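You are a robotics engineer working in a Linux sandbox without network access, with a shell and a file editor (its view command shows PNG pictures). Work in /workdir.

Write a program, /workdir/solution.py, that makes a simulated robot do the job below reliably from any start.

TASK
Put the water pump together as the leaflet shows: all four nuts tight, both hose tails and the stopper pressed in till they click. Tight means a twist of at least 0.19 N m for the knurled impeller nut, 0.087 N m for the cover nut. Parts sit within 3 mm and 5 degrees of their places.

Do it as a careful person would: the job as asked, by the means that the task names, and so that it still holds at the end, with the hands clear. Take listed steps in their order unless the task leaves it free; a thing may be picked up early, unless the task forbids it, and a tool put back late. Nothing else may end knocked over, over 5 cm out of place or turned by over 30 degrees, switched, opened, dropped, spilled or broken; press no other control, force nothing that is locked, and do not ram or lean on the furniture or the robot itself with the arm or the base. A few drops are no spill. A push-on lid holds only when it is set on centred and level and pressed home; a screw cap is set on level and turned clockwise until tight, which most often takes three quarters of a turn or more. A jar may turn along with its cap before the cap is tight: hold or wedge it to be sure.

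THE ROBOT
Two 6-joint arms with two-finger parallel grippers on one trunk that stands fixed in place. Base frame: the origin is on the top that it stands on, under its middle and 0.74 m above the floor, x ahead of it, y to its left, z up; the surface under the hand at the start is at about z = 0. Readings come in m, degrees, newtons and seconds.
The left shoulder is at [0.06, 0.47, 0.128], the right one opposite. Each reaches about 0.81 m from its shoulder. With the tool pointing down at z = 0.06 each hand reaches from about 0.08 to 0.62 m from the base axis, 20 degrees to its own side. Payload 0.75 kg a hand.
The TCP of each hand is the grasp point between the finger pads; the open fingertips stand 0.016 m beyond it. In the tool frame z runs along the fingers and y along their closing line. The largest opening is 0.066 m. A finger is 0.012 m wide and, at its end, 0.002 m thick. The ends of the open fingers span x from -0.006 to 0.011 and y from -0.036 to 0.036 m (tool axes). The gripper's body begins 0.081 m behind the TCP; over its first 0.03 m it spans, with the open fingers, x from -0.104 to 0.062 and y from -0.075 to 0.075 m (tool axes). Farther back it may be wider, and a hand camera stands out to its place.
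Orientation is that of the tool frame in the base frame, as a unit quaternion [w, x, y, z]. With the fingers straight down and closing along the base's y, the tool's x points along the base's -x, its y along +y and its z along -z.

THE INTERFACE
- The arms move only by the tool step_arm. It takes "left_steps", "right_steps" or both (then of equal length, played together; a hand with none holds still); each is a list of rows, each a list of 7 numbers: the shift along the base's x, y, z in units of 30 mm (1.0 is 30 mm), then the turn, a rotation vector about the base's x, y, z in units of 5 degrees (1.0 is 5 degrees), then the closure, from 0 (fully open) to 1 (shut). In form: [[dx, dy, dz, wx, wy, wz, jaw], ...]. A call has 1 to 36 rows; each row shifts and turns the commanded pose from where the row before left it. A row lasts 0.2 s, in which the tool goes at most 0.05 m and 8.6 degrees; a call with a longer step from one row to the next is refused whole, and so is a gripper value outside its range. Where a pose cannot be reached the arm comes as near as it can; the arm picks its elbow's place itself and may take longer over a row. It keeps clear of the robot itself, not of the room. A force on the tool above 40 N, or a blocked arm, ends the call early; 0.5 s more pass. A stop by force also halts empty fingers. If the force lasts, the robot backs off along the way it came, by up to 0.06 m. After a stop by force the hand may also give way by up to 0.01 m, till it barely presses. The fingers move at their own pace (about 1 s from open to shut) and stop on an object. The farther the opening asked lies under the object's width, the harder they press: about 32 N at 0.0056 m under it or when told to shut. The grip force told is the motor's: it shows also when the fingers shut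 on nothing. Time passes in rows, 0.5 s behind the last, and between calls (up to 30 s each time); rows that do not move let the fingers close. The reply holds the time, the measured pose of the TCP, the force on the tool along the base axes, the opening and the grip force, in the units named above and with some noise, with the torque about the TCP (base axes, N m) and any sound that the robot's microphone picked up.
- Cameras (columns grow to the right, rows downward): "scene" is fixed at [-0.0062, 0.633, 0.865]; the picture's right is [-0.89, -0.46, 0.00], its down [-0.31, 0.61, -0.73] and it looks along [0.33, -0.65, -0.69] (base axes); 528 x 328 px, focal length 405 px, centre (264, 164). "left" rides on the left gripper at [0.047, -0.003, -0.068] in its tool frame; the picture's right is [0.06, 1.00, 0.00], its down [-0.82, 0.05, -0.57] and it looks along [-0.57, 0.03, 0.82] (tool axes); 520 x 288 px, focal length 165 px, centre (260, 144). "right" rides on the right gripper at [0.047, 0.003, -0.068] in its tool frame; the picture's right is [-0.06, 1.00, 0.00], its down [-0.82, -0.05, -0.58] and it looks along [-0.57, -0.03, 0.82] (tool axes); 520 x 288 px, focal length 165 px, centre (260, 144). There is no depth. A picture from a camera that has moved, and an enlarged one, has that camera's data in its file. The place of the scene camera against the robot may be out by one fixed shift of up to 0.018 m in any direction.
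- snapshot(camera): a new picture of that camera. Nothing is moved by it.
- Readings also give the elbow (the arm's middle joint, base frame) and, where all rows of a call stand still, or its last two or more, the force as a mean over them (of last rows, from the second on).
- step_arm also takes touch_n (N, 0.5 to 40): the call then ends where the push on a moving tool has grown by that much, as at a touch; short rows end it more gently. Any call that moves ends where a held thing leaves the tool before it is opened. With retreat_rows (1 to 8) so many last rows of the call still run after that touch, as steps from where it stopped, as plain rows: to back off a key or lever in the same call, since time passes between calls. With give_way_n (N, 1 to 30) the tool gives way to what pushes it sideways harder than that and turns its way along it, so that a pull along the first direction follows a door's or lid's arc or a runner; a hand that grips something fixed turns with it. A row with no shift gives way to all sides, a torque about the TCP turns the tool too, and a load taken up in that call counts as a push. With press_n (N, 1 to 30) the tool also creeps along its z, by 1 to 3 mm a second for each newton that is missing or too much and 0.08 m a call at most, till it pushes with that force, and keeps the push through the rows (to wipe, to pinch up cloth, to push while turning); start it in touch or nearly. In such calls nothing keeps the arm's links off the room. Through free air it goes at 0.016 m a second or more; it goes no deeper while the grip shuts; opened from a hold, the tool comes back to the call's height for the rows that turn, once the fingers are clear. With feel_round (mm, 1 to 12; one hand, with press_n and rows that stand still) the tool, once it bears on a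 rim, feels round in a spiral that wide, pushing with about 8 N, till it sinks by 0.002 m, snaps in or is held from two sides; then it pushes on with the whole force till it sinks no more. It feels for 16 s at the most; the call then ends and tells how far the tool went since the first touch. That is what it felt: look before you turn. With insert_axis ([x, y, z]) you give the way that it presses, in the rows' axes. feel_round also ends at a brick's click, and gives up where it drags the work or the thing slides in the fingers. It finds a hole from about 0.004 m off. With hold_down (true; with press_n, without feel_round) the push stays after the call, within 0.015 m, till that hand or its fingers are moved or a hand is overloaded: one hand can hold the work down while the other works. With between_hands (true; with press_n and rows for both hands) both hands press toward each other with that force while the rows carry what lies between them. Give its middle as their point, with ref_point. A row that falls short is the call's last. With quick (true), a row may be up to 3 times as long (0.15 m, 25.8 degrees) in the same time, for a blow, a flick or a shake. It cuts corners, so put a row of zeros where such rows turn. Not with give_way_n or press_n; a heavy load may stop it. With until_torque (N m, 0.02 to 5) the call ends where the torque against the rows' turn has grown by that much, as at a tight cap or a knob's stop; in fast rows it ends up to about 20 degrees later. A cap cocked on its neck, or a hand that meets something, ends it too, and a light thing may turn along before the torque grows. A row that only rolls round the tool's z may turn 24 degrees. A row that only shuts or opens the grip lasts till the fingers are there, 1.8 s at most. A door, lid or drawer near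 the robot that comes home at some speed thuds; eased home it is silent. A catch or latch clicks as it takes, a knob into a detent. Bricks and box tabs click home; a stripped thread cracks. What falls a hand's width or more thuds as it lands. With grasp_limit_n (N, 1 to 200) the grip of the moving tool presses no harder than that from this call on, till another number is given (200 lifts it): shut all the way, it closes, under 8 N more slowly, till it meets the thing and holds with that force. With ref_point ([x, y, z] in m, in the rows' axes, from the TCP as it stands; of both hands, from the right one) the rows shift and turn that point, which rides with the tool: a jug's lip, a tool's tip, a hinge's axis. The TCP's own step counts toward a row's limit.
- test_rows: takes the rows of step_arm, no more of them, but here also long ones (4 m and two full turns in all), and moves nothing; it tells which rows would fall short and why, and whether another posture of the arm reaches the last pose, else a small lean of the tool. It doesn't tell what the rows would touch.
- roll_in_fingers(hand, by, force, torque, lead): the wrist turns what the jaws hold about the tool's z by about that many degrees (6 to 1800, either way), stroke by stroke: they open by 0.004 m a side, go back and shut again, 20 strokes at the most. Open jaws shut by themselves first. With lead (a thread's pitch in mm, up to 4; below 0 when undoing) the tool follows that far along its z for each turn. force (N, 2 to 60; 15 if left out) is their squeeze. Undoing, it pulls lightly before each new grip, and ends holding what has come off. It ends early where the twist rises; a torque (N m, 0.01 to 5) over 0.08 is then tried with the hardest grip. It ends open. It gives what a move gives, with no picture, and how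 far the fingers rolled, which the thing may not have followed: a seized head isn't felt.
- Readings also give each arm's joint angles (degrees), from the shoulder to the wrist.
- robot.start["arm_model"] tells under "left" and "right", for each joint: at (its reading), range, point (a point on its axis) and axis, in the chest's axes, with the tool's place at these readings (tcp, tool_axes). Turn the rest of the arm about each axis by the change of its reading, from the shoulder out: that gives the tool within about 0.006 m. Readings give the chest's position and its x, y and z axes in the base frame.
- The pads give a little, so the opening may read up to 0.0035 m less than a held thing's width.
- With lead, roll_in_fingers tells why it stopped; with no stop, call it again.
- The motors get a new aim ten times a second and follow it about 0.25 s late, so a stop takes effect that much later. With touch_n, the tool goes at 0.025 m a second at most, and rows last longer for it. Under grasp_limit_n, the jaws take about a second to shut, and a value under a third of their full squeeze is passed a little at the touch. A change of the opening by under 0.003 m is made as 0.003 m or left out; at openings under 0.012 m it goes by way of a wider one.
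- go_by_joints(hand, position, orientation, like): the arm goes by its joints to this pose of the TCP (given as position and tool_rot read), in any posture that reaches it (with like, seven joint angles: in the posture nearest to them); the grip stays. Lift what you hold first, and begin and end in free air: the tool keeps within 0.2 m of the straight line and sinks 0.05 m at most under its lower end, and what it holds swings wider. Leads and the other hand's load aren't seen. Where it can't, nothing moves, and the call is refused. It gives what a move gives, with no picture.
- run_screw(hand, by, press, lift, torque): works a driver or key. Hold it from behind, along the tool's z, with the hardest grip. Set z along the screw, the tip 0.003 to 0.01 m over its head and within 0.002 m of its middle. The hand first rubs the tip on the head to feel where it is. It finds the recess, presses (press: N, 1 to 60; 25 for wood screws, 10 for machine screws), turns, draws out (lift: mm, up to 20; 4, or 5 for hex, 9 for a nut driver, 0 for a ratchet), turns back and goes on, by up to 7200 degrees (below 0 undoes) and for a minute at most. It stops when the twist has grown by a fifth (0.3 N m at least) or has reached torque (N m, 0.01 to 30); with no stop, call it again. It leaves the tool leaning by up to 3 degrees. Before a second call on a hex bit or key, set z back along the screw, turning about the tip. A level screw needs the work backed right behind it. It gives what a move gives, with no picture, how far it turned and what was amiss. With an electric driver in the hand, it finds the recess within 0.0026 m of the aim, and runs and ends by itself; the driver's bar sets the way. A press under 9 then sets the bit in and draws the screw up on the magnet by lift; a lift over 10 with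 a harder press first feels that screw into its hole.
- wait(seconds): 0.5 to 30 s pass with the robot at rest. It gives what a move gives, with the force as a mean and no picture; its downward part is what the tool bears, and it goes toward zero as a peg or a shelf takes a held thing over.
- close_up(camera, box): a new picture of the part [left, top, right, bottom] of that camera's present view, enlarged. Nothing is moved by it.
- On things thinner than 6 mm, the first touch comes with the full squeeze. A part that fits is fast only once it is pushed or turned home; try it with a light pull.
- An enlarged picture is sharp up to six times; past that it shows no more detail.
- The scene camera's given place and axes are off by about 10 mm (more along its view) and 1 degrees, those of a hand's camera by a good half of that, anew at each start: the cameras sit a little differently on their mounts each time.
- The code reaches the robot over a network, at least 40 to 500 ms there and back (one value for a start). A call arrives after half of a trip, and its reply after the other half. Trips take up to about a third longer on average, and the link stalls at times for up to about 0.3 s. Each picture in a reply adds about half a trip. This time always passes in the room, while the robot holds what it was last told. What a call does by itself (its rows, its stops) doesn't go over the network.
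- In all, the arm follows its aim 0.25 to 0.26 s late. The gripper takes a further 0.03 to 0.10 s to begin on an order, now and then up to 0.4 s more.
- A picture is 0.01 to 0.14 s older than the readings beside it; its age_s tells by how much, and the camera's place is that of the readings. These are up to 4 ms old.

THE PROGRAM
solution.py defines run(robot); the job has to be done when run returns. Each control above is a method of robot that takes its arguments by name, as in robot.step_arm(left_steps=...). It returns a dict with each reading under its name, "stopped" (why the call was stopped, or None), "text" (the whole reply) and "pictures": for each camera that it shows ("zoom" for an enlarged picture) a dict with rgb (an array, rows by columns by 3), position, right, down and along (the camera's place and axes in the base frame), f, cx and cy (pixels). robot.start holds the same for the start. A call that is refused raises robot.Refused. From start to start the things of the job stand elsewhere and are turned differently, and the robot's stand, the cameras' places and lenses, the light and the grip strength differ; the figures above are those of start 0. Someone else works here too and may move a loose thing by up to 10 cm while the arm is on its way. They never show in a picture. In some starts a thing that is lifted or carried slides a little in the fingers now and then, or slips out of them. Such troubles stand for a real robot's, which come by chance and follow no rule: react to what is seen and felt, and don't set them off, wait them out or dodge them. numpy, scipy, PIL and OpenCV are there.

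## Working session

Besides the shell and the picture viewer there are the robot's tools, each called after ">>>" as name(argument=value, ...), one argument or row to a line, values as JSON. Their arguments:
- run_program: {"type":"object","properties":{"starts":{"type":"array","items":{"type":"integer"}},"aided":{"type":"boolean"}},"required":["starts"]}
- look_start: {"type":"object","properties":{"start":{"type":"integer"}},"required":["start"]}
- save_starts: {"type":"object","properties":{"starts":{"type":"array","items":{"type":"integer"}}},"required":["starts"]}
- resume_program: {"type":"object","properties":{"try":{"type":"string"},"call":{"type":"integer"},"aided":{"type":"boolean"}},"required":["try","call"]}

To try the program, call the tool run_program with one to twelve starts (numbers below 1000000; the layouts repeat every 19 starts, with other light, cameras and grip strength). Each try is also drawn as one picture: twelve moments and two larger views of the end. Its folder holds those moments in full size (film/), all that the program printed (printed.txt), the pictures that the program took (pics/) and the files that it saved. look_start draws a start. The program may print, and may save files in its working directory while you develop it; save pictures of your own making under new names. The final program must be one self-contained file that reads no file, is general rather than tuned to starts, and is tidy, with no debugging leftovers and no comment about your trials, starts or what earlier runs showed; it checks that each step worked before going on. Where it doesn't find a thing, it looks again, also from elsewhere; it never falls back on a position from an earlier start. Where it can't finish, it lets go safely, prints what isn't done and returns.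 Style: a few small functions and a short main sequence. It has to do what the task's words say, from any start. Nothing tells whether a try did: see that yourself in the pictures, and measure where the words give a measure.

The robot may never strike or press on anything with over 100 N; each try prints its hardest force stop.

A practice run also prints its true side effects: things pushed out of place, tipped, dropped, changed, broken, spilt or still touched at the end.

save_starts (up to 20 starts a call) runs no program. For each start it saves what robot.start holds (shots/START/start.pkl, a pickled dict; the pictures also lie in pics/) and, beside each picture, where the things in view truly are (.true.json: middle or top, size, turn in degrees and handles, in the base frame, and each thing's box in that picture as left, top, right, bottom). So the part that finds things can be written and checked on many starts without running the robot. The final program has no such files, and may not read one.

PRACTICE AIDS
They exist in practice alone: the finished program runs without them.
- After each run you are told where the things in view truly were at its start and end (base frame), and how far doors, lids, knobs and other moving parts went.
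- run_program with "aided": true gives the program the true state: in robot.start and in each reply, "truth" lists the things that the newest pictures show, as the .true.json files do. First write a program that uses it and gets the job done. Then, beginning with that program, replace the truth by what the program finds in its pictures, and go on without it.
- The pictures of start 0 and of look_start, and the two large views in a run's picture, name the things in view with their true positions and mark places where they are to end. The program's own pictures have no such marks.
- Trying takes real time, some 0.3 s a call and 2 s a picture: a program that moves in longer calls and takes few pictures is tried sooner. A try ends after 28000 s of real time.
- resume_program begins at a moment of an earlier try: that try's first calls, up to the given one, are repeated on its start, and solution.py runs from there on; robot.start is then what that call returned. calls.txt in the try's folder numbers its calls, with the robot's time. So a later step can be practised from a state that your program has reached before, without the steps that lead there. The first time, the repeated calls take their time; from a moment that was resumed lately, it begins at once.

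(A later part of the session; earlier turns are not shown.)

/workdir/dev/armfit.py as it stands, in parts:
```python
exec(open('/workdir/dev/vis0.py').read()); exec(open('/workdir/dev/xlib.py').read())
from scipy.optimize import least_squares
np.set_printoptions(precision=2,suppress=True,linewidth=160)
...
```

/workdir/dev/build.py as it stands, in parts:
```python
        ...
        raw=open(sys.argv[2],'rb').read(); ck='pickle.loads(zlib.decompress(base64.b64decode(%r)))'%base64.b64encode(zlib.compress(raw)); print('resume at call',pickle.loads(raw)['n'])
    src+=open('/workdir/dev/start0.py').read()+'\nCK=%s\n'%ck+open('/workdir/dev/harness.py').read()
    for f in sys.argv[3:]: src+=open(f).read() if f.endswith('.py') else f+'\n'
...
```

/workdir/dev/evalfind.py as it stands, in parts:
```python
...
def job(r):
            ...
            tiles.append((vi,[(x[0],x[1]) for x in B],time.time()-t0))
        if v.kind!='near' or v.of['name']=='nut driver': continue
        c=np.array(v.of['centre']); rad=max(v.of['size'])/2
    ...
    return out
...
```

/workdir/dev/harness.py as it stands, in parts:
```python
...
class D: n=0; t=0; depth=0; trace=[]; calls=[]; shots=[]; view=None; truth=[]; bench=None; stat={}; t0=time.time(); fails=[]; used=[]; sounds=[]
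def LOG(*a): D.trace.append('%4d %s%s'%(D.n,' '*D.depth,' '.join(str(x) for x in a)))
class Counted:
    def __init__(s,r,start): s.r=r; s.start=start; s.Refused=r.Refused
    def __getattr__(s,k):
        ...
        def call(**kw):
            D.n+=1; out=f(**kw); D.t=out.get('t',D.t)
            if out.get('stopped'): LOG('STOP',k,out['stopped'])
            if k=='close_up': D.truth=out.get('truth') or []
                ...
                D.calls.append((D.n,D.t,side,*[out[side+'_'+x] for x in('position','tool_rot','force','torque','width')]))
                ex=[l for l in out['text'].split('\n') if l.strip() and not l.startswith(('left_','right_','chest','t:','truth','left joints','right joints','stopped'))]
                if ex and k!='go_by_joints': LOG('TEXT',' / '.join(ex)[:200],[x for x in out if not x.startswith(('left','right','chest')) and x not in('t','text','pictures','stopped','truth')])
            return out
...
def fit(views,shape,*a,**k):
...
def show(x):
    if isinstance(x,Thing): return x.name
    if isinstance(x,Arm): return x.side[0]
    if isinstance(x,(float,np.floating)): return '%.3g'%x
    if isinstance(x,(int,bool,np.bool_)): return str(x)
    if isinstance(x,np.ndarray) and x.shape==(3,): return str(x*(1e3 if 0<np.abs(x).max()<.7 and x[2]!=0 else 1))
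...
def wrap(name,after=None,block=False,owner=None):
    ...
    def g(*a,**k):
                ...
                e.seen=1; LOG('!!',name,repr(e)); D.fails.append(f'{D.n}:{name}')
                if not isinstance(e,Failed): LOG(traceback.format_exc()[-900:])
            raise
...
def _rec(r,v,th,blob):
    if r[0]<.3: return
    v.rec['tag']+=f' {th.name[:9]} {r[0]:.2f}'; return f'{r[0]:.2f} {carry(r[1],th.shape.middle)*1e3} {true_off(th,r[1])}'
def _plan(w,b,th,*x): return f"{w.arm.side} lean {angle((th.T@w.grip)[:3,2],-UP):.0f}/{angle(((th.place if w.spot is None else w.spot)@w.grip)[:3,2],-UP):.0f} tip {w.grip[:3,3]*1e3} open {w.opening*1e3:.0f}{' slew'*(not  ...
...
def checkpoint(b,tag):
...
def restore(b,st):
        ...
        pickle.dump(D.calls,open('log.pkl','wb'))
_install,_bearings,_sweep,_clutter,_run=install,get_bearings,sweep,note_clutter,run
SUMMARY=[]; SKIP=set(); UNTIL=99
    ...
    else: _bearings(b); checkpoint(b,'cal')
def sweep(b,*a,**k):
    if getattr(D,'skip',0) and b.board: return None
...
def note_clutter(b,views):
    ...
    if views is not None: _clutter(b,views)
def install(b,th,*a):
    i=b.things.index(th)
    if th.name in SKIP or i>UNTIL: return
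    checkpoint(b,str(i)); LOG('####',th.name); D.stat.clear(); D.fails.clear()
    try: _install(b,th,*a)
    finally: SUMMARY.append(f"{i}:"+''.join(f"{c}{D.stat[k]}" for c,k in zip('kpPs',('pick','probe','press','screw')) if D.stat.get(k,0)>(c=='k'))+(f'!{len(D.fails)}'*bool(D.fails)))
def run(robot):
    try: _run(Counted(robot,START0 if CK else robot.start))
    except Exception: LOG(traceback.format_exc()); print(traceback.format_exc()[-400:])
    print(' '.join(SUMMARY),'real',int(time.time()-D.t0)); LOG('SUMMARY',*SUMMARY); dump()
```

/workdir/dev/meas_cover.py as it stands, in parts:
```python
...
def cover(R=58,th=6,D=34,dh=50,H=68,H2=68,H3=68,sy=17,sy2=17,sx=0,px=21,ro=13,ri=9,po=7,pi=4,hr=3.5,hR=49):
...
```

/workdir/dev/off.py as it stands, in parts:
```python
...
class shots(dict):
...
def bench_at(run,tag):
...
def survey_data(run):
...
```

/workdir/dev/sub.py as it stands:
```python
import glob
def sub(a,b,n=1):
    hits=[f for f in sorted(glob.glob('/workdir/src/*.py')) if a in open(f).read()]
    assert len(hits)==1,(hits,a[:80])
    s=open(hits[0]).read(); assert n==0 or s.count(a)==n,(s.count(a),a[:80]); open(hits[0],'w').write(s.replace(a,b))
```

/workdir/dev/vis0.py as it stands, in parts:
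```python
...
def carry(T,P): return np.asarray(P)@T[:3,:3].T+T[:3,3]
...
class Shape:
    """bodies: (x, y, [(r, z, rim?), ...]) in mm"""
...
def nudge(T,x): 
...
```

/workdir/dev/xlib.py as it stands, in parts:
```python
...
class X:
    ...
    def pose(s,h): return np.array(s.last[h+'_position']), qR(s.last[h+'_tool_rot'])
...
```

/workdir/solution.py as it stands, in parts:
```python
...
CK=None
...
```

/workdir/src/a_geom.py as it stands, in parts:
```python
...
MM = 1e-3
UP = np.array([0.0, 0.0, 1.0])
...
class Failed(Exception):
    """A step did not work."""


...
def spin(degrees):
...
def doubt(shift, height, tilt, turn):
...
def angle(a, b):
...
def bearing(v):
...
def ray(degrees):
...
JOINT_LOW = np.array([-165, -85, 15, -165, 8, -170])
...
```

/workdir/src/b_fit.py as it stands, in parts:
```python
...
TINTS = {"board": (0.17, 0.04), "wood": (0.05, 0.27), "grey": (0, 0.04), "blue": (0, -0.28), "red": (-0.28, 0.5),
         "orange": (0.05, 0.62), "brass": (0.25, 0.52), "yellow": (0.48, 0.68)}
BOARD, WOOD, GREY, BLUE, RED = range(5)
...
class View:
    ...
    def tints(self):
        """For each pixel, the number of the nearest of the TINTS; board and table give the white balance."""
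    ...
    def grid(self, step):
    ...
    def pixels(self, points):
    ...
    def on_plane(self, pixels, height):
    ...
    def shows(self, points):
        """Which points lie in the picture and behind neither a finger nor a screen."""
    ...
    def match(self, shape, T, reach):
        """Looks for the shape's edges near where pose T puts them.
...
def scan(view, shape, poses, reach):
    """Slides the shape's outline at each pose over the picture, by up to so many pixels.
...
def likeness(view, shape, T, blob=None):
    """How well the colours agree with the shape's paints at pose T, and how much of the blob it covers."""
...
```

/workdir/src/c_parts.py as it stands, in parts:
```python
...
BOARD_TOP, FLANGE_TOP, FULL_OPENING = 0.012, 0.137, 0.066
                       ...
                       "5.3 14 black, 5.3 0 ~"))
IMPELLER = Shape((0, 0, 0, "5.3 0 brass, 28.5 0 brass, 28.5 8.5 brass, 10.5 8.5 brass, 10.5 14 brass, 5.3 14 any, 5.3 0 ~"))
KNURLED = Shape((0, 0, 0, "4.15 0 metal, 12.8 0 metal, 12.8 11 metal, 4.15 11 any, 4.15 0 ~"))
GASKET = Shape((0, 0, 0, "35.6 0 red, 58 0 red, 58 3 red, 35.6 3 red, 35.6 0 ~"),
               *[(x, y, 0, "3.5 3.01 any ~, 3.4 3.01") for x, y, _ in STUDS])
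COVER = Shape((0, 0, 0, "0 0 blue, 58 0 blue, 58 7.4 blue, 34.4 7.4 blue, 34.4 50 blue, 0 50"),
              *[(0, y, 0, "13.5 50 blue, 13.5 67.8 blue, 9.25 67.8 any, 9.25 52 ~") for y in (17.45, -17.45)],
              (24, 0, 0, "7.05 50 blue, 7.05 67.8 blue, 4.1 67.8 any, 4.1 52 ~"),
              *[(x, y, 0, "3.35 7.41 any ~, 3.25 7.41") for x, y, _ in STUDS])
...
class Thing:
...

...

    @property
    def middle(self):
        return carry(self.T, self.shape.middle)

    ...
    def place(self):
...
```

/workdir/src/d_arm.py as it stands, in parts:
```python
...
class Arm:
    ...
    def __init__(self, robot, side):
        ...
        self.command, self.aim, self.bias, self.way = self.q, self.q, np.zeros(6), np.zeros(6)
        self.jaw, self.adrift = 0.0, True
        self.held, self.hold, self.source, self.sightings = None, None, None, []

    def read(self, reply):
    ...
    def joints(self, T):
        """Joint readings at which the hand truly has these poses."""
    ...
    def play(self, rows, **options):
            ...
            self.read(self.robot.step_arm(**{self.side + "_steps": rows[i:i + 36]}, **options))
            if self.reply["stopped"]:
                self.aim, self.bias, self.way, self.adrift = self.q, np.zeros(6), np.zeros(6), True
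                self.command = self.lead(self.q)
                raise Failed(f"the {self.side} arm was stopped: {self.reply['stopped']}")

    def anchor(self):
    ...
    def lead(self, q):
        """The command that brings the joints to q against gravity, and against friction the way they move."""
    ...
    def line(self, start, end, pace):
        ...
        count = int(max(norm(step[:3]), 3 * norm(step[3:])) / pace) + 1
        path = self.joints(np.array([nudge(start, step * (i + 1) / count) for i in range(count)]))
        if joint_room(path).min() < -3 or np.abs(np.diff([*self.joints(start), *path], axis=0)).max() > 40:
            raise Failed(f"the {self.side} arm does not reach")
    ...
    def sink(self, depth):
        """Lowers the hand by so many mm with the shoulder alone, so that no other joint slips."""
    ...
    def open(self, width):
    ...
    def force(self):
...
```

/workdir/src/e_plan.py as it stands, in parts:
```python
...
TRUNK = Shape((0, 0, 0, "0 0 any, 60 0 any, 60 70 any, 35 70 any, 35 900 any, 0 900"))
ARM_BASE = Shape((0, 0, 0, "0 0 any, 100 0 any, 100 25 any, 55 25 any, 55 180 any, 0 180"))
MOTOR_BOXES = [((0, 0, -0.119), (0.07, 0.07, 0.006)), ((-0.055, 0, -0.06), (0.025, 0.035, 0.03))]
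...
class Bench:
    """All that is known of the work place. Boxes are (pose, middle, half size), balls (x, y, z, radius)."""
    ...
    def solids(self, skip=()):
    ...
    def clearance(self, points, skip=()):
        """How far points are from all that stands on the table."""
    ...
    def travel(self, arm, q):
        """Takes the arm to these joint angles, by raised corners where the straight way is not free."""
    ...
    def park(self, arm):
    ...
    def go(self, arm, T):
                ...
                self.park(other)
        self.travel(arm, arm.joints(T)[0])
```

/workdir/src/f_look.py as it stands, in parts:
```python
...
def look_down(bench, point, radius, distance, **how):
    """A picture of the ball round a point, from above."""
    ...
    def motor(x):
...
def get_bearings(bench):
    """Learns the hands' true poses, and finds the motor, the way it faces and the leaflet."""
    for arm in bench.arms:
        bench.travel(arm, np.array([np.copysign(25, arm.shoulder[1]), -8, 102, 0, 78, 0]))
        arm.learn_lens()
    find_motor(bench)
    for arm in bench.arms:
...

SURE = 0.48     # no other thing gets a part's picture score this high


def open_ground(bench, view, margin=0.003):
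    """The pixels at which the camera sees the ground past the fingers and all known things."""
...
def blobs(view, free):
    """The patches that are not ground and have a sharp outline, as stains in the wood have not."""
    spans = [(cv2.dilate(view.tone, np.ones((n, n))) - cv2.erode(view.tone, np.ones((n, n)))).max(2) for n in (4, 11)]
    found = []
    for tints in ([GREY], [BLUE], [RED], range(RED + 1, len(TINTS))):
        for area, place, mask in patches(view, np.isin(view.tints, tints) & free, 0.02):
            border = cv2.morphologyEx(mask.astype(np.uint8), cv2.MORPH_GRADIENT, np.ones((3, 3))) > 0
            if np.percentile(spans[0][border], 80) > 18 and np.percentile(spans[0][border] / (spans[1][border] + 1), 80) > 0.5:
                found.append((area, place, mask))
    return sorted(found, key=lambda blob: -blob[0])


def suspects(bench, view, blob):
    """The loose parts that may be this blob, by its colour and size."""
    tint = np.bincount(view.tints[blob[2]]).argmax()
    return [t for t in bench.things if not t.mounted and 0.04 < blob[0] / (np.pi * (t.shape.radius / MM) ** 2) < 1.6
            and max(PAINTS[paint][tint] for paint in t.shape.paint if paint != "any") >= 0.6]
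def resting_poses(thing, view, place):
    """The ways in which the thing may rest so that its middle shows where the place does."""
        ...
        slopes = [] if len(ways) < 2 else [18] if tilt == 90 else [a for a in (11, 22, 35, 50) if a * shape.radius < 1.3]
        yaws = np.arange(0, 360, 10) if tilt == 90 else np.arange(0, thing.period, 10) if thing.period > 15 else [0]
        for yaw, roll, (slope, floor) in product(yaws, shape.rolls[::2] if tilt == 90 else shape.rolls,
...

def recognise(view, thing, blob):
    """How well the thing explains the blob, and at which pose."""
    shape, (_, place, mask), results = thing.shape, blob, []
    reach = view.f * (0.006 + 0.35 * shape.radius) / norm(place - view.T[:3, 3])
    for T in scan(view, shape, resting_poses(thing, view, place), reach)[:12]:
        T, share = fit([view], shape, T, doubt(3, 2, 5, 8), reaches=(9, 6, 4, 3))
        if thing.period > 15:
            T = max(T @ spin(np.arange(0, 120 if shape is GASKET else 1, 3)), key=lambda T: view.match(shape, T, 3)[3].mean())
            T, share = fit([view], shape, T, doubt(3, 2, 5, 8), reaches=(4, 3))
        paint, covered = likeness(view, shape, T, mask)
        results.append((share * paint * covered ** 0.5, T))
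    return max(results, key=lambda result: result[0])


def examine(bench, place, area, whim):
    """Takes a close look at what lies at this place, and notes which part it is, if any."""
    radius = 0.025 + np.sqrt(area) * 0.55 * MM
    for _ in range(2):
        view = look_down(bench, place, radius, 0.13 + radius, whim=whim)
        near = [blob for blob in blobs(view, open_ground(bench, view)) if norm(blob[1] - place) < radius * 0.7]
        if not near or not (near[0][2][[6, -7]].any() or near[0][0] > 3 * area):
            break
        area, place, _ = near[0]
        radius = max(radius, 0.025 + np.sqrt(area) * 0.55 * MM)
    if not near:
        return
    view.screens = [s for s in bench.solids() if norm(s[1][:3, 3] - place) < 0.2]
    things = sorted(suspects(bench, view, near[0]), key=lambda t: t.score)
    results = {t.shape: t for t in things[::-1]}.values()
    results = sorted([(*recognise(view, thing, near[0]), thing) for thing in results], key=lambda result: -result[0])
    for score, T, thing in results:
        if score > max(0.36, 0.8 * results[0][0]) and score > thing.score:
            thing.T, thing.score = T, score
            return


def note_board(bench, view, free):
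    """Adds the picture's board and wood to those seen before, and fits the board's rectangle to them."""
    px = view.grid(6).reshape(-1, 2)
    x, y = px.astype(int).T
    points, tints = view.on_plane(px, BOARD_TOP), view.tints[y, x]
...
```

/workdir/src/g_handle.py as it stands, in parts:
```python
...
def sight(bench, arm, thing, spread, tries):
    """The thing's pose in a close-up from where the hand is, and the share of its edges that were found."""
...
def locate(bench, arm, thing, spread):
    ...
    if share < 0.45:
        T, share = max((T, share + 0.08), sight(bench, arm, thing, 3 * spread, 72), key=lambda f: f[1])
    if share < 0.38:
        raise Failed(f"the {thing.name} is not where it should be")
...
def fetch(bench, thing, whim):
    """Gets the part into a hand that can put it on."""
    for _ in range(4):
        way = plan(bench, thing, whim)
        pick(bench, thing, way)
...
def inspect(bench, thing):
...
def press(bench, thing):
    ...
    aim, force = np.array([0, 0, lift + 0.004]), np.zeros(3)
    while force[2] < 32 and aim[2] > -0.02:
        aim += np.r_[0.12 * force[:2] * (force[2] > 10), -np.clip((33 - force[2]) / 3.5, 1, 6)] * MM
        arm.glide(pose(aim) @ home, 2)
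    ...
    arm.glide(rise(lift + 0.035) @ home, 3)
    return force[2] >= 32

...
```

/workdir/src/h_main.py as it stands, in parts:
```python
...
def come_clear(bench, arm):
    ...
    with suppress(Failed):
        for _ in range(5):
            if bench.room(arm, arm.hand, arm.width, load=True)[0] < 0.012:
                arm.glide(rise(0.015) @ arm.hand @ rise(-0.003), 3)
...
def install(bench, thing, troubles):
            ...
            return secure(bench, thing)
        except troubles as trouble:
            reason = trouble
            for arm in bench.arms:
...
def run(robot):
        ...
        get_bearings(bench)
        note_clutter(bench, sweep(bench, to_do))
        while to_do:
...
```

```bash
cd /workdir && cp -r src /tmp/src_043 && cat > /tmp/e.py <<'E'
exec(open('dev/sub.py').read())
sub('''IMPELLER = Shape((0, 0, 0, "5.3 0 brass, 28.5 0 brass, 28.5 8.5 brass, 10.5 8.5 brass, 10.5 14 brass, 5.3 14 any, 5.3 0 ~"))''',
'''IMPELLER = Shape((0, 0, 0, "5.15 0 brass, 23.65 0 brass, 28.5 0 brass ~, 28.5 8.5 brass, 23.65 8.5 brass, 11 8.5 brass,"
                           "11 14 brass, 5.15 14 any, 5.15 0 ~"))''')
sub('import least_squares','import least_squares, linear_sum_assignment')
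sub('''    """A step did not work."""
''','''    """A step did not work, and may be tried again."""


class GiveUp(Exception):
    """It is of no use, or not safe, to go on."""
''')
sub('''        self.jaw, self.adrift = 0.0, True
''','''        self.jaw, self.adrift, self.stops = 0.0, True, 0
''')
sub('''            if self.reply["stopped"]:
                self.aim, self.bias, self.way, self.adrift = self.q, np.zeros(6), np.zeros(6), True
                self.command = self.lead(self.q)
                raise Failed(f"the {self.side} arm was stopped: {self.reply['stopped']}")
''','''            if self.reply["stopped"] or "out of reach" in self.reply["text"]:
                self.aim, self.bias, self.way, self.adrift = self.q, np.zeros(6), np.zeros(6), True
                self.command, self.stops = self.lead(self.q), self.stops + 1
                raise (Failed if self.stops < 8 else GiveUp)(f"the {self.side} arm was held up")
''')
sub('''    @property
    def hand(self):''','''    def reach(self, T):
        """Joint readings for one pose; where that is too far off, with the hand leant outward as little as need be."""
        hinge = np.cross(ray(bearing(T[:3, 3] - self.shoulder)), UP)
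        q = self.joints(nudge(T, np.outer(np.arange(0, 25, 0.25), np.r_[0, 0, 0, hinge])))
        return q[np.argmax(q[:, 2] > JOINT_LOW[2])]

    @property
    def hand(self):''')
sub('''        path = self.joints(np.array([nudge(start, step * (i + 1) / count) for i in range(count)]))
''','''        path = np.array([self.reach(nudge(start, step * (i + 1) / count)) for i in range(count)])
''')
sub('self.travel(arm, arm.joints(T)[0])','self.travel(arm, arm.reach(T))')
sub('"0 0 any, 100 0 any, 100 25 any, 55 25 any, 55 180 any, 0 180"','"0 0 any, 108 0 any, 108 25 any, 75 25 any, 75 220 any, 0 220"')
sub('''SURE = 0.48     # no other thing gets a part's picture score this high
''','''LIKELY, SURE = 0.36, 0.5     # picture scores
Blob = namedtuple("Blob", "area place mask tints")
''')
sub('''    """The patches that are not ground and have a sharp outline, as stains in the wood have not."""''',
'''    """The patches that have a sharp outline, as stains in the wood have not, and are no label on the blue cover."""''')
sub('''    for tints in ([GREY], [BLUE], [RED], range(RED + 1, len(TINTS))):''','''    for tints in ([GREY], [BLUE], [RED], [*range(RED + 1, len(TINTS))]):''')
sub('''            if np.percentile(spans[0][border], 80) > 18 and np.percentile(spans[0][border] / (spans[1][border] + 1), 80) > 0.5:
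                found.append((area, place, mask))
    return sorted(found, key=lambda blob: -blob[0])
''','''            step, sharpness = np.percentile([spans[0][border], spans[0][border] / (spans[1][border] + 1)], 80, axis=1)
            if step > 18 and sharpness > 0.5 and np.mean(view.tints[border & ~mask] == BLUE) < 0.5:
                found.append(Blob(area, place, mask, tints))
    return sorted(found, key=lambda blob: -blob.area)
''')
sub('''    tint = np.bincount(view.tints[blob[2]]).argmax()
    return [t for t in bench.things if not t.mounted and 0.04 < blob[0] / (np.pi''','''    tint = np.bincount(view.tints[blob.mask]).argmax()
    return [t for t in bench.things if not t.mounted and 0.04 < blob.area / (np.pi''')
s=open('src/f_look.py').read()
a=s.index('def recognise('); b=s.index('def note_board(')
s=s[:a]+'''def recognise(view, thing, blob):
    """How well the thing explains the blob, and at which pose. One of the wrong size would seem to float or sink."""
    shape, results = thing.shape, []
    reach = view.f * (0.006 + 0.35 * shape.radius) / norm(blob.place - view.T[:3, 3])
    for resting in scan(view, shape, resting_poses(thing, view, blob.place), reach)[:12]:
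        T, share = fit([view], shape, resting, doubt(3, 2, 5, 8), reaches=(9, 6, 4, 3))
        if thing.period > 15:
            turns = np.arange(0, 120, 3) if shape is GASKET else np.arange(-9, 10, 3)
            T = max(T @ spin(turns), key=lambda T: view.match(shape, T, 3)[3].mean())
            T, share = fit([view], shape, T, doubt(3, 2, 5, 8), reaches=(6, 4, 3))
        paint, covered = likeness(view, shape, T, blob.mask)
        afloat = (carry(T, shape.middle) - carry(resting, shape.middle))[2]
        results.append((share * paint * covered ** 0.5 / (1 + (afloat / 0.007) ** 4), T))
    return max(results, key=lambda result: result[0])


def examine(bench, blob, whim):
    """Takes a close look at the whole of a blob; gives score and pose for each shape that it may well be."""
    radius = 0
    for _ in range(3):
        radius, first = max(radius, 0.025 + np.sqrt(blob.area) * 0.55 * MM), blob
        view = look_down(bench, blob.place, radius, 0.13 + radius, whim=whim)
        close = norm(view.on_plane(view.grid(1), 0.02) - blob.place, axis=2) < radius / 2
        blob = next((b for b in blobs(view, open_ground(bench, view)) if b.tints == first.tints and close[b.mask].any()), None)
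        if blob is None:
            return {}
        if not (blob.mask[[6, -7]].any() or blob.mask[:, [6, -7]].any() or blob.area > 3 * first.area):
            break
    view.screens = [s for s in bench.solids() if norm(s[1][:3, 3] - blob.place) < 0.2]
    find = {shape: recognise(view, t, blob) for shape, t in {t.shape: t for t in suspects(bench, view, blob)}.items()}
    return {shape: result for shape, result in find.items() if result[0] > max(0.25, 0.8 * best_score(find))}


def best_score(find):
    return max((score for score, _ in find.values()), default=0)


def assign(wanted, finds):
    """Shares the finds out among the wanted parts so that they fit best as a whole."""
    scores = np.array([[find.get(thing.shape, [0])[0] for find in finds] for thing in wanted])
    for thing in wanted:
        thing.score, thing.T = 0, None
    for i, j in zip(*linear_sum_assignment(scores * (scores > LIKELY), maximize=True)):
        if scores[i, j] > LIKELY:
            wanted[i].score, wanted[i].T = finds[j][wanted[i].shape]


'''+s[b:]
a=s.index('def sweep(')
s=s[:a]+'''def tiles(bench, places, whim):
    """Looks at these places of the table in their order, as many at a time as a picture shows."""
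    while len(places := places[(bench.clearance(places + 0.01 * UP) > 0.004) & (places[:, 0] > 0)]):
        spot = places[norm(places - places[0], axis=1) < 0.11].mean(0)
        try:
            view = look_down(bench, spot if bench.clearance(spot[None] + 0.05 * UP) > 0.02 else places[0], 0.085, 0.21, whim=whim)
        except Failed:
            places = places[norm(places - places[0], axis=1) > 0.05]
            continue
        free = open_ground(bench, view)
        note_board(bench, view, free)
        yield view, [blob for blob in blobs(view, free) if angle(view.T[:3, 3] - blob.place, UP) < 55 and suspects(bench, view, blob)]
        seen = np.pad(cv2.erode(np.pad(free.astype(np.uint8), 1), np.ones((21, 21)))[1:-1, 1:-1], 1)
        x, y = np.clip(view.pixels(places) + 1, 0, view.size + 1).astype(int).T
        places = places[1:][((seen[y, x] == 0) | (angle(view.T[:3, 3] - places, UP) > 50))[1:]]


def sweep(bench, wanted, near=None, whim=0.0):
    """Seeks the wanted parts round a place, or all over the board; if need be, also farther off. Gives the pictures."""
    local = np.array(list(product(np.arange(-0.28, 0.3, 0.02), np.arange(-0.52, 0.53, 0.02), [BOARD_TOP])))
    places, views, finds, examined = carry(bench.site, local), [], [], np.zeros((0, 3))
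    order = local @ [0.3, 1, 0] if near is None else norm((places - near)[:, :2], axis=1)
    inner = (np.abs(local[:, :2]) < [0.19, 0.41]).all(1) if near is None else order < 0.15
    for zone, enough in ((inner, 1 if near is None else SURE), (~inner, LIKELY)):
        pictures = tiles(bench, places[zone][np.argsort(order[zone])], whim)
        while min(thing.score for thing in wanted) < enough and (tile := next(pictures, None)):
            views.append(tile[0])
            for blob in tile[1]:
                if norm(examined - blob.place, axis=1).min(initial=1) > 0.015 and bench.clearance(blob.place[None]) > 0.003:
                    examined = np.r_[examined, [blob.place]]
                    with suppress(Failed):
                        finds.append(examine(bench, blob, whim))
                        if 0 < best_score(finds[-1]) < SURE:
                            finds[-1] = max(finds[-1], examine(bench, blob, whim + 2), key=best_score)
                    assign(wanted, finds)
    return views


def survey(bench, whim=0.0):
    """Finds all loose parts anew, and what else lies on the board."""
    loose, bench.balls = [thing for thing in bench.things if not thing.mounted], np.zeros((0, 4))
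    assign(loose, [])
    note_clutter(bench, sweep(bench, loose, whim=whim))


def find_again(bench, thing, near):
    """Seeks a part that is not where it was, more than once and from other sides."""
    if thing.T is None:
        sweep(bench, [thing], near)
    for whim in (1, 2):
        if thing.T is None:
            survey(bench, whim)
    if thing.T is None:
        raise GiveUp(f"the {thing.name} is not to be found")
'''
open('src/f_look.py','w').write(s)
sub('''        T, share = max((T, share + 0.08), sight(bench, arm, thing, 3 * spread, 72), key=lambda f: f[1])
''','''        wider = sight(bench, arm, thing, 3 * spread, 72)
        T, share = wider if wider[1] > share + 0.08 or share < 0.38 else (T, share)
''')
sub('''    while force[2] < 32 and aim[2] > -0.02:
        aim += np.r_[0.12 * force[:2] * (force[2] > 10), -np.clip((33 - force[2]) / 3.5, 1, 6)] * MM''','''    while force[2] < 33 and aim[2] > -0.035:
        aim += np.r_[0.12 * force[:2] * (force[2] > 10), -np.clip((35 - force[2]) / 3.5, 1, 6)] * MM''')
sub('return force[2] >= 32','return force[2] >= 33')
sub('''    for _ in range(4):
        if inspect(bench, thing) < thing.slack and fast:''','''    for _ in range(5):
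        if inspect(bench, thing) < thing.slack and fast:''')
sub('note_clutter(bench, sweep(bench, to_do))','survey(bench)')
sub('''    except troubles as trouble:
        print(''','''    except (GiveUp, *troubles) as trouble:
        print(''')
sub('''    for arm in bench.arms:
        with suppress(troubles):
            bench.park(arm)''','''    for arm in bench.arms:
        with suppress(GiveUp, *troubles):
            come_clear(bench, arm)
            bench.park(arm)''')
E
python3 /tmp/e.py && python3 - <<'E'
s=open('/workdir/dev/harness.py').read()
s=s.replace("""            D.n+=1; out=f(**kw); D.t=out.get('t',D.t)
""","""            if D.n>MAXCALLS or time.time()-D.t0>MAXREAL or D.n-D.n0>MAXPART: raise Abort
            D.n+=1; out=f(**kw); D.t=out.get('t',D.t)
""").replace("class Counted:","class Abort(BaseException): pass\nMAXCALLS,MAXREAL,MAXPART=2600,6000,450; D.n0=0\nclass Counted:")
a=s.index('_install,_bearings'); b=s.index('def install(')
s=s[:a]+'''_install,_bearings,_survey,_run=install,get_bearings,survey,run
SUMMARY=[]; SKIP=set(); UNTIL=99; D.skip=0
def get_bearings(b):
    D.bench=b
    if CK: restore(b,CK); SKIP.update(t.name for t in b.things if t.mounted); D.skip=bool(b.board); D.n0=D.n
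    else: _bearings(b); checkpoint(b,'cal')
def survey(b,*a,**k):
    if not D.skip: _survey(b,*a,**k)
    D.skip=0
'''+s[b:]
s=s.replace("checkpoint(b,str(i)); LOG(","D.n0=D.n; checkpoint(b,str(i)); LOG(").replace("    except Exception: LOG(traceback.format_exc()); print","    except Abort: SUMMARY.append('ABORT')\n    except Exception: LOG(traceback.format_exc()); print")
s=s.replace("if not isinstance(e,Failed): LOG","if not isinstance(e,(Failed,GiveUp)): LOG").replace("    if isinstance(x,Arm): return x.side[0]\n","    if isinstance(x,Arm): return x.side[0]\n    if isinstance(x,Blob): return f'{x.place[:2]*1e3} {x.area:.0f} {x.tints[0]}'\n")
s=s.replace("    if r[0]<.3: return\n    v.rec['tag']","    if r[0]<.3: return\n    v.rec['tag']")
s=s.replace("""                ex=[l for l in out['text'].split('\\n') if l.strip() and not l.startswith(('left_','right_','chest','t:','truth','left joints','right joints','stopped'))]""","""                ex=[l for l in out['text'].split('\\n') if l.strip() and not l.startswith(('left_','right_','chest','t:','truth','left joints','right joints','stopped','stops so far'))]""")
open('/workdir/dev/harness.py','w').write(s)
E
grep -n "def _rec" -A2 dev/harness.py; sed -i "s/if v.kind!='near' or v.of\['name'\]=='nut driver': continue/if v.kind!='near' or v.of['name']=='nut driver': continue/" dev/evalfind.py; time OMP_NUM_THREADS=1 python3 dev/evalfind.py && OMP_NUM_THREADS=1 python3 dev/repfind.py
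```

```text
71:def _rec(r,v,th,blob):
72-    if r[0]<.3: return
73-    v.rec['tag']+=f' {th.name[:9]} {r[0]:.2f}'; return f'{r[0]:.2f} {carry(r[1],th.shape.middle)*1e3} {true_off(th,r[1])}'
042_start21 board [-130.57 -349.52  326.86  349.23] blobs 73 false 3 missed [] t 0.15
042_start20 board [-130.32 -350.04  314.91  349.54] blobs 66 false 0 missed [] t 0.15
042_start22 board [-129.71 -349.78  296.94  349.51] blobs 86 false 0 missed [] t 0.15
042_start23 board [-130.47 -350.75  339.33  349.56] blobs 77 false 1 missed [] t 0.15
042_start24 board [-130.92 -349.56  318.97  350.04] blobs 88 false 0 missed [] t 0.15
042_start25 board [-129.26 -350.32  255.2   350.  ] blobs 79 false 0 missed [] t 0.15
042_start26 board [-130.09 -350.14  285.48  349.71] blobs 63 false 0 missed [] t 0.15
042_start28 board [-130.03 -348.59  309.52  349.4 ] blobs 96 false 3 missed [] t 0.15
042_start29 board [-129.05 -349.    326.24  349.51] blobs 82 false 2 missed [] t 0.15
042_start30 board [-130.08 -349.84  318.04  351.02] blobs 61 false 2 missed [] t 0.15
042_start31 board [-130.23 -350.16  355.93  349.6 ] blobs 69 false 3 missed [] t 0.14
042_start28 29 shaft seal 0.38 vs 0.39 cover nut 1 [2. 2. 0.] -2
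042_start29 52 gasket 0.16 vs 0  [ 12.  -2. -23.] 8
score other ez dtilt time
cover nut 1  52 [0.64, 0.22, -1.46, 0.61, 2.49] min 0.5
stopper      16 [0.79, 0.03, 0.25, 0.55, 0.71] min 0.57
orange hose tail 11 [0.79, 0.05, -0.24, 0.22, 1.15] min 0.53
shaft seal   19 [0.71, 0.41, 0.15, 0.58, 2.28] min 0.38
black hose tail 15 [0.57, 0.29, -0.47, 0.28, 2.68] min 0.5
strainer     12 [0.71, 0.27, -0.53, 0.21, 2.03] min 0.59
ceramic ring 12 [0.83, 0.52, -0.18, 0.16, 2.62] min 0.77
impeller nut 15 [0.71, 0.33, 1.65, 0.52, 2.71] min 0.63
impeller     11 [0.66, 0.1, -0.98, 0.31, 1.33] min 0.49
gasket       2 [0.53, 0.0, -11.71, 3.96, 2.16] min 0.16
cover        2 [0.79, 0.0, 1.0, 0.29, 1.98] min 0.77
real	3m48.547s
user	7m27.788s
sys	0m1.086s
```

View /tmp/v.png

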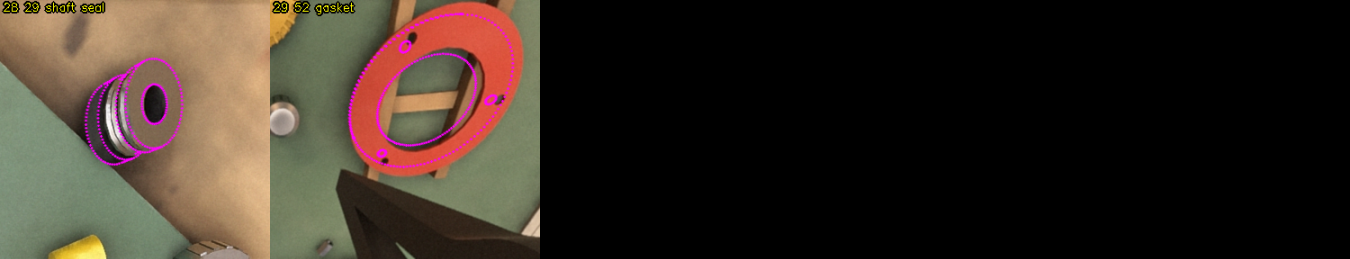

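```bash
cd /workdir && cat > /tmp/t.py <<'E'
__name__='x'; exec(open('dev/evalfind.py').read())
d,V=survey_data('042_start29'); v=V[52]; b=Bench(R); b.motor.T=d['motor']; th=b.things[4]
c=np.array(v.of['centre']); print(c, v.T[:3,3])
B=[x for x in blobs(v,open_ground(b,v)) if norm((x[1]-c)[:2])<.066]; blob=B[0]; shape=GASKET
reach = view_f=v.f * (0.006 + 0.35 * shape.radius) / norm(blob.place - v.T[:3, 3])
for resting in scan(v, shape, resting_poses(th, v, blob.place), reach)[:24]:
    T, share = fit([v], shape, resting, doubt(3, 2, 5, 8), reaches=(9, 6, 4, 3))
    print(resting[:3,3]*1e3,round(angle(resting[:3,2],UP)),T[:3,3]*1e3,round(share,2))
E
OMP_NUM_THREADS=1 python3 /tmp/t.py
```

```text
[0.4  0.2  0.03] [0.29 0.25 0.21]
[410.46 194.13  12.  ] 0 [404.52 196.42  21.25] 0.59
[410.46 194.13  12.  ] 0 [405.75 195.47  18.78] 0.45
[410.46 194.13  12.  ] 0 [405.79 195.42  18.67] 0.45
[410.46 194.13  12.  ] 0 [405.88 195.36  18.5 ] 0.45
[410.46 194.13  12.  ] 0 [405.43 195.72  19.46] 0.5
[410.46 194.13  12.  ] 0 [405.73 195.48  18.82] 0.45
[410.46 194.13  12.  ] 0 [405.81 195.41  18.62] 0.45
[411.33 193.96  11.07] 11 [404.99 196.86  21.02] 0.58
[415.98 191.18   0.  ] 0 [412.87 192.22   1.37] 0.21
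[410.46 194.13  12.  ] 0 [405.78 195.44  18.67] 0.48
[410.46 194.13  12.  ] 0 [405.78 195.44  18.72] 0.45
[410.46 194.13  12.  ] 0 [405.82 195.4   18.64] 0.45
[410.46 194.13  12.  ] 0 [405.74 195.47  18.79] 0.45
[410.46 194.13  12.  ] 0 [405.81 195.41  18.63] 0.45
[411.33 193.96  11.07] 11 [405.1  196.41  20.58] 0.47
[411.33 193.96  11.07] 11 [404.93 196.54  20.9 ] 0.48
[411.33 193.96  11.06] 11 [404.85 196.63  21.11] 0.49
[409.44 194.11  11.07] 11 [405.72 195.79  19.22] 0.48
[411.33 193.96  11.06] 11 [404.58 196.83  21.66] 0.53
[415.98 191.18   0.  ] 0 [412.76 192.31   0.78] 0.18
[411.33 193.96  11.07] 11 [404.92 196.57  20.96] 0.48
[403.65 200.49  24.  ] 0 [402.9  197.29  24.45] 0.86
[415.98 191.18   0.  ] 0 [412.62 192.43   0.47] 0.17
[415.98 191.18   0.  ] 0 [412.15 191.15   4.32] 0.21
```

```bash
cd /workdir && cat > /tmp/e.py <<'E'
exec(open('dev/sub.py').read())
sub("yaws = np.arange(0, 360, 10) if tilt == 90 else np.arange(0, thing.period, 10) if thing.period > 15 else [0]","yaws = range(0, 360, 10) if tilt == 90 or shape is COVER else [0]")
sub("""    for resting in scan(view, shape, resting_poses(thing, view, blob.place), reach)[:12]:
""","""    for resting in scan(view, shape, scan(view, shape, resting_poses(thing, view, blob.place), reach)[:60], reach / 3)[:12]:
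""")
E
python3 /tmp/e.py && cat > /tmp/t.py <<'E'
exec(open('/workdir/dev/off.py').read())
for r in '046':
    S=shots(r); b=bench_at(r,'cal')
    for n in S:
        if n<300 and 'recognise' and any(k in S.get(n)['tag'] for k in('cover 0','gasket')) or (r,n) in(('0',70),('6',75),('6',147),('6',153),('0',135),('6',121)):
            v=S[n]; v.screens=[]
            for bl in blobs(v,open_ground(b,v))[:2]:
                print(r,n,S.get(n)['tag'][-20:],int(bl.area),bl.tints[0],{t.name:round(float(recognise(v,t,bl)[0]),2) for t in {t.shape:t for t in suspects(b,v,bl)}.values()})
E
OMP_NUM_THREADS=1 python3 /tmp/t.py; OMP_NUM_THREADS=1 python3 dev/plantest.py 2>&1 | grep -c FAIL
```

```text
0 70  0.26 ceramic r 0.26 6920 3 {'cover': 0.68}
0 74  cover 0.47 9527 3 {'cover': 0.76}
0 135  0.62 ceramic r 0.49 1172 4 {'gasket': 0.0}
0 135  0.62 ceramic r 0.49 551 2 {'ceramic ring': 0.41, 'shaft seal': 0.63, 'impeller nut': 0.56, 'cover nut 3': 0.21, 'black hose tail': 0.04, 'strainer': 0.19}
0 145  gasket 0.89 7123 4 {'gasket': 0.89}
0 145  gasket 0.89 561 2 {'ceramic ring': 0.64, 'shaft seal': 0.55, 'impeller nut': 0.51, 'cover nut 3': 0.19, 'black hose tail': 0.08, 'strainer': 0.5}
4 61  cover 0.81 10163 3 {'cover': 0.78}
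4 61  cover 0.81 73 2 {'ceramic ring': 0.23, 'shaft seal': 0.37, 'impeller nut': 0.44, 'cover nut 3': 0.66, 'strainer': 0.41}
4 145  gasket 0.93 4373 4 {'gasket': 0.92}
4 145  gasket 0.93 178 2 {'ceramic ring': 0.48, 'shaft seal': 0.65, 'impeller nut': 0.82, 'cover nut 3': 0.49, 'black hose tail': 0.23, 'strainer': 0.89}
6 61  cover 0.80 10172 3 {'cover': 0.77}
6 61  cover 0.80 61 2 {'ceramic ring': 0.04, 'shaft seal': 0.09, 'impeller nut': 0.03, 'cover nut 3': 0.03, 'strainer': 0.15}
6 121 o 0.11 impeller 0.48 2360 5 {'impeller': 0.72, 'orange hose tail': 0.1}
6 147  0.64 ceramic r 0.40 512 2 {'ceramic ring': 0.39, 'shaft seal': 0.63, 'impeller nut': 0.53, 'cover nut 3': 0.23, 'black hose tail': 0.05, 'strainer': 0.2}
6 153  0.60 ceramic r 0.74 609 2 {'ceramic ring': 0.73, 'shaft seal': 0.26, 'impeller nut': 0.6, 'black hose tail': 0.05, 'strainer': 0.24}
6 153  0.60 ceramic r 0.74 325 5 {'impeller': 0.03, 'orange hose tail': 0.77}
6 167  gasket 0.91 7031 4 {'gasket': 0.91}
6 167  gasket 0.91 163 2 {'ceramic ring': 0.17, 'shaft seal': 0.29, 'impeller nut': 0.36, 'cover nut 3': 0.71, 'black hose tail': 0.09, 'strainer': 0.37}
0
```

```bash
cd /workdir && cat > /tmp/e.py <<'E'
exec(open('dev/sub.py').read())
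sub("""        afloat = (carry(T, shape.middle) - carry(resting, shape.middle))[2]
        results.append((share * paint * covered ** 0.5 / (1 + (afloat / 0.007) ** 4), T))""","""        shown, afloat = view.shows(carry(T, shape.fixed[0])).mean(), carry(T - resting, shape.middle)[2]
        results.append((share * paint * shown * covered ** 0.5 / (1 + (afloat / 0.007) ** 4), T))""")
s=open('dev/harness.py').read()
s=s.replace("            if D.n>MAXCALLS or time.time()-D.t0>MAXREAL or D.n-D.n0>MAXPART: raise Abort\n","            if D.n>MAXCALLS or time.time()-D.t0>MAXREAL: raise Abort\n            if D.n-D.n0>MAXPART: D.n0=D.n; raise Skip\n").replace("MAXCALLS,MAXREAL,MAXPART=2600,6000,450","class Skip(Abort): pass\nMAXCALLS,MAXREAL,MAXPART=2600,5400,400")
s=s.replace("""    try: _install(b,th,*a)
""","""    try: _install(b,th,*a)
    except (Skip,Failed):
        SUMMARY.append('SKIP'); LOG('SKIPPED')
        if i in(4,5): raise Abort
        for arm in b.arms:
            with suppress(Failed): come_clear(b,arm)
""")
open('dev/harness.py','w').write(s)
E
python3 /tmp/e.py; python3 dev/build.py dev -
```

```text
1698 lines
```

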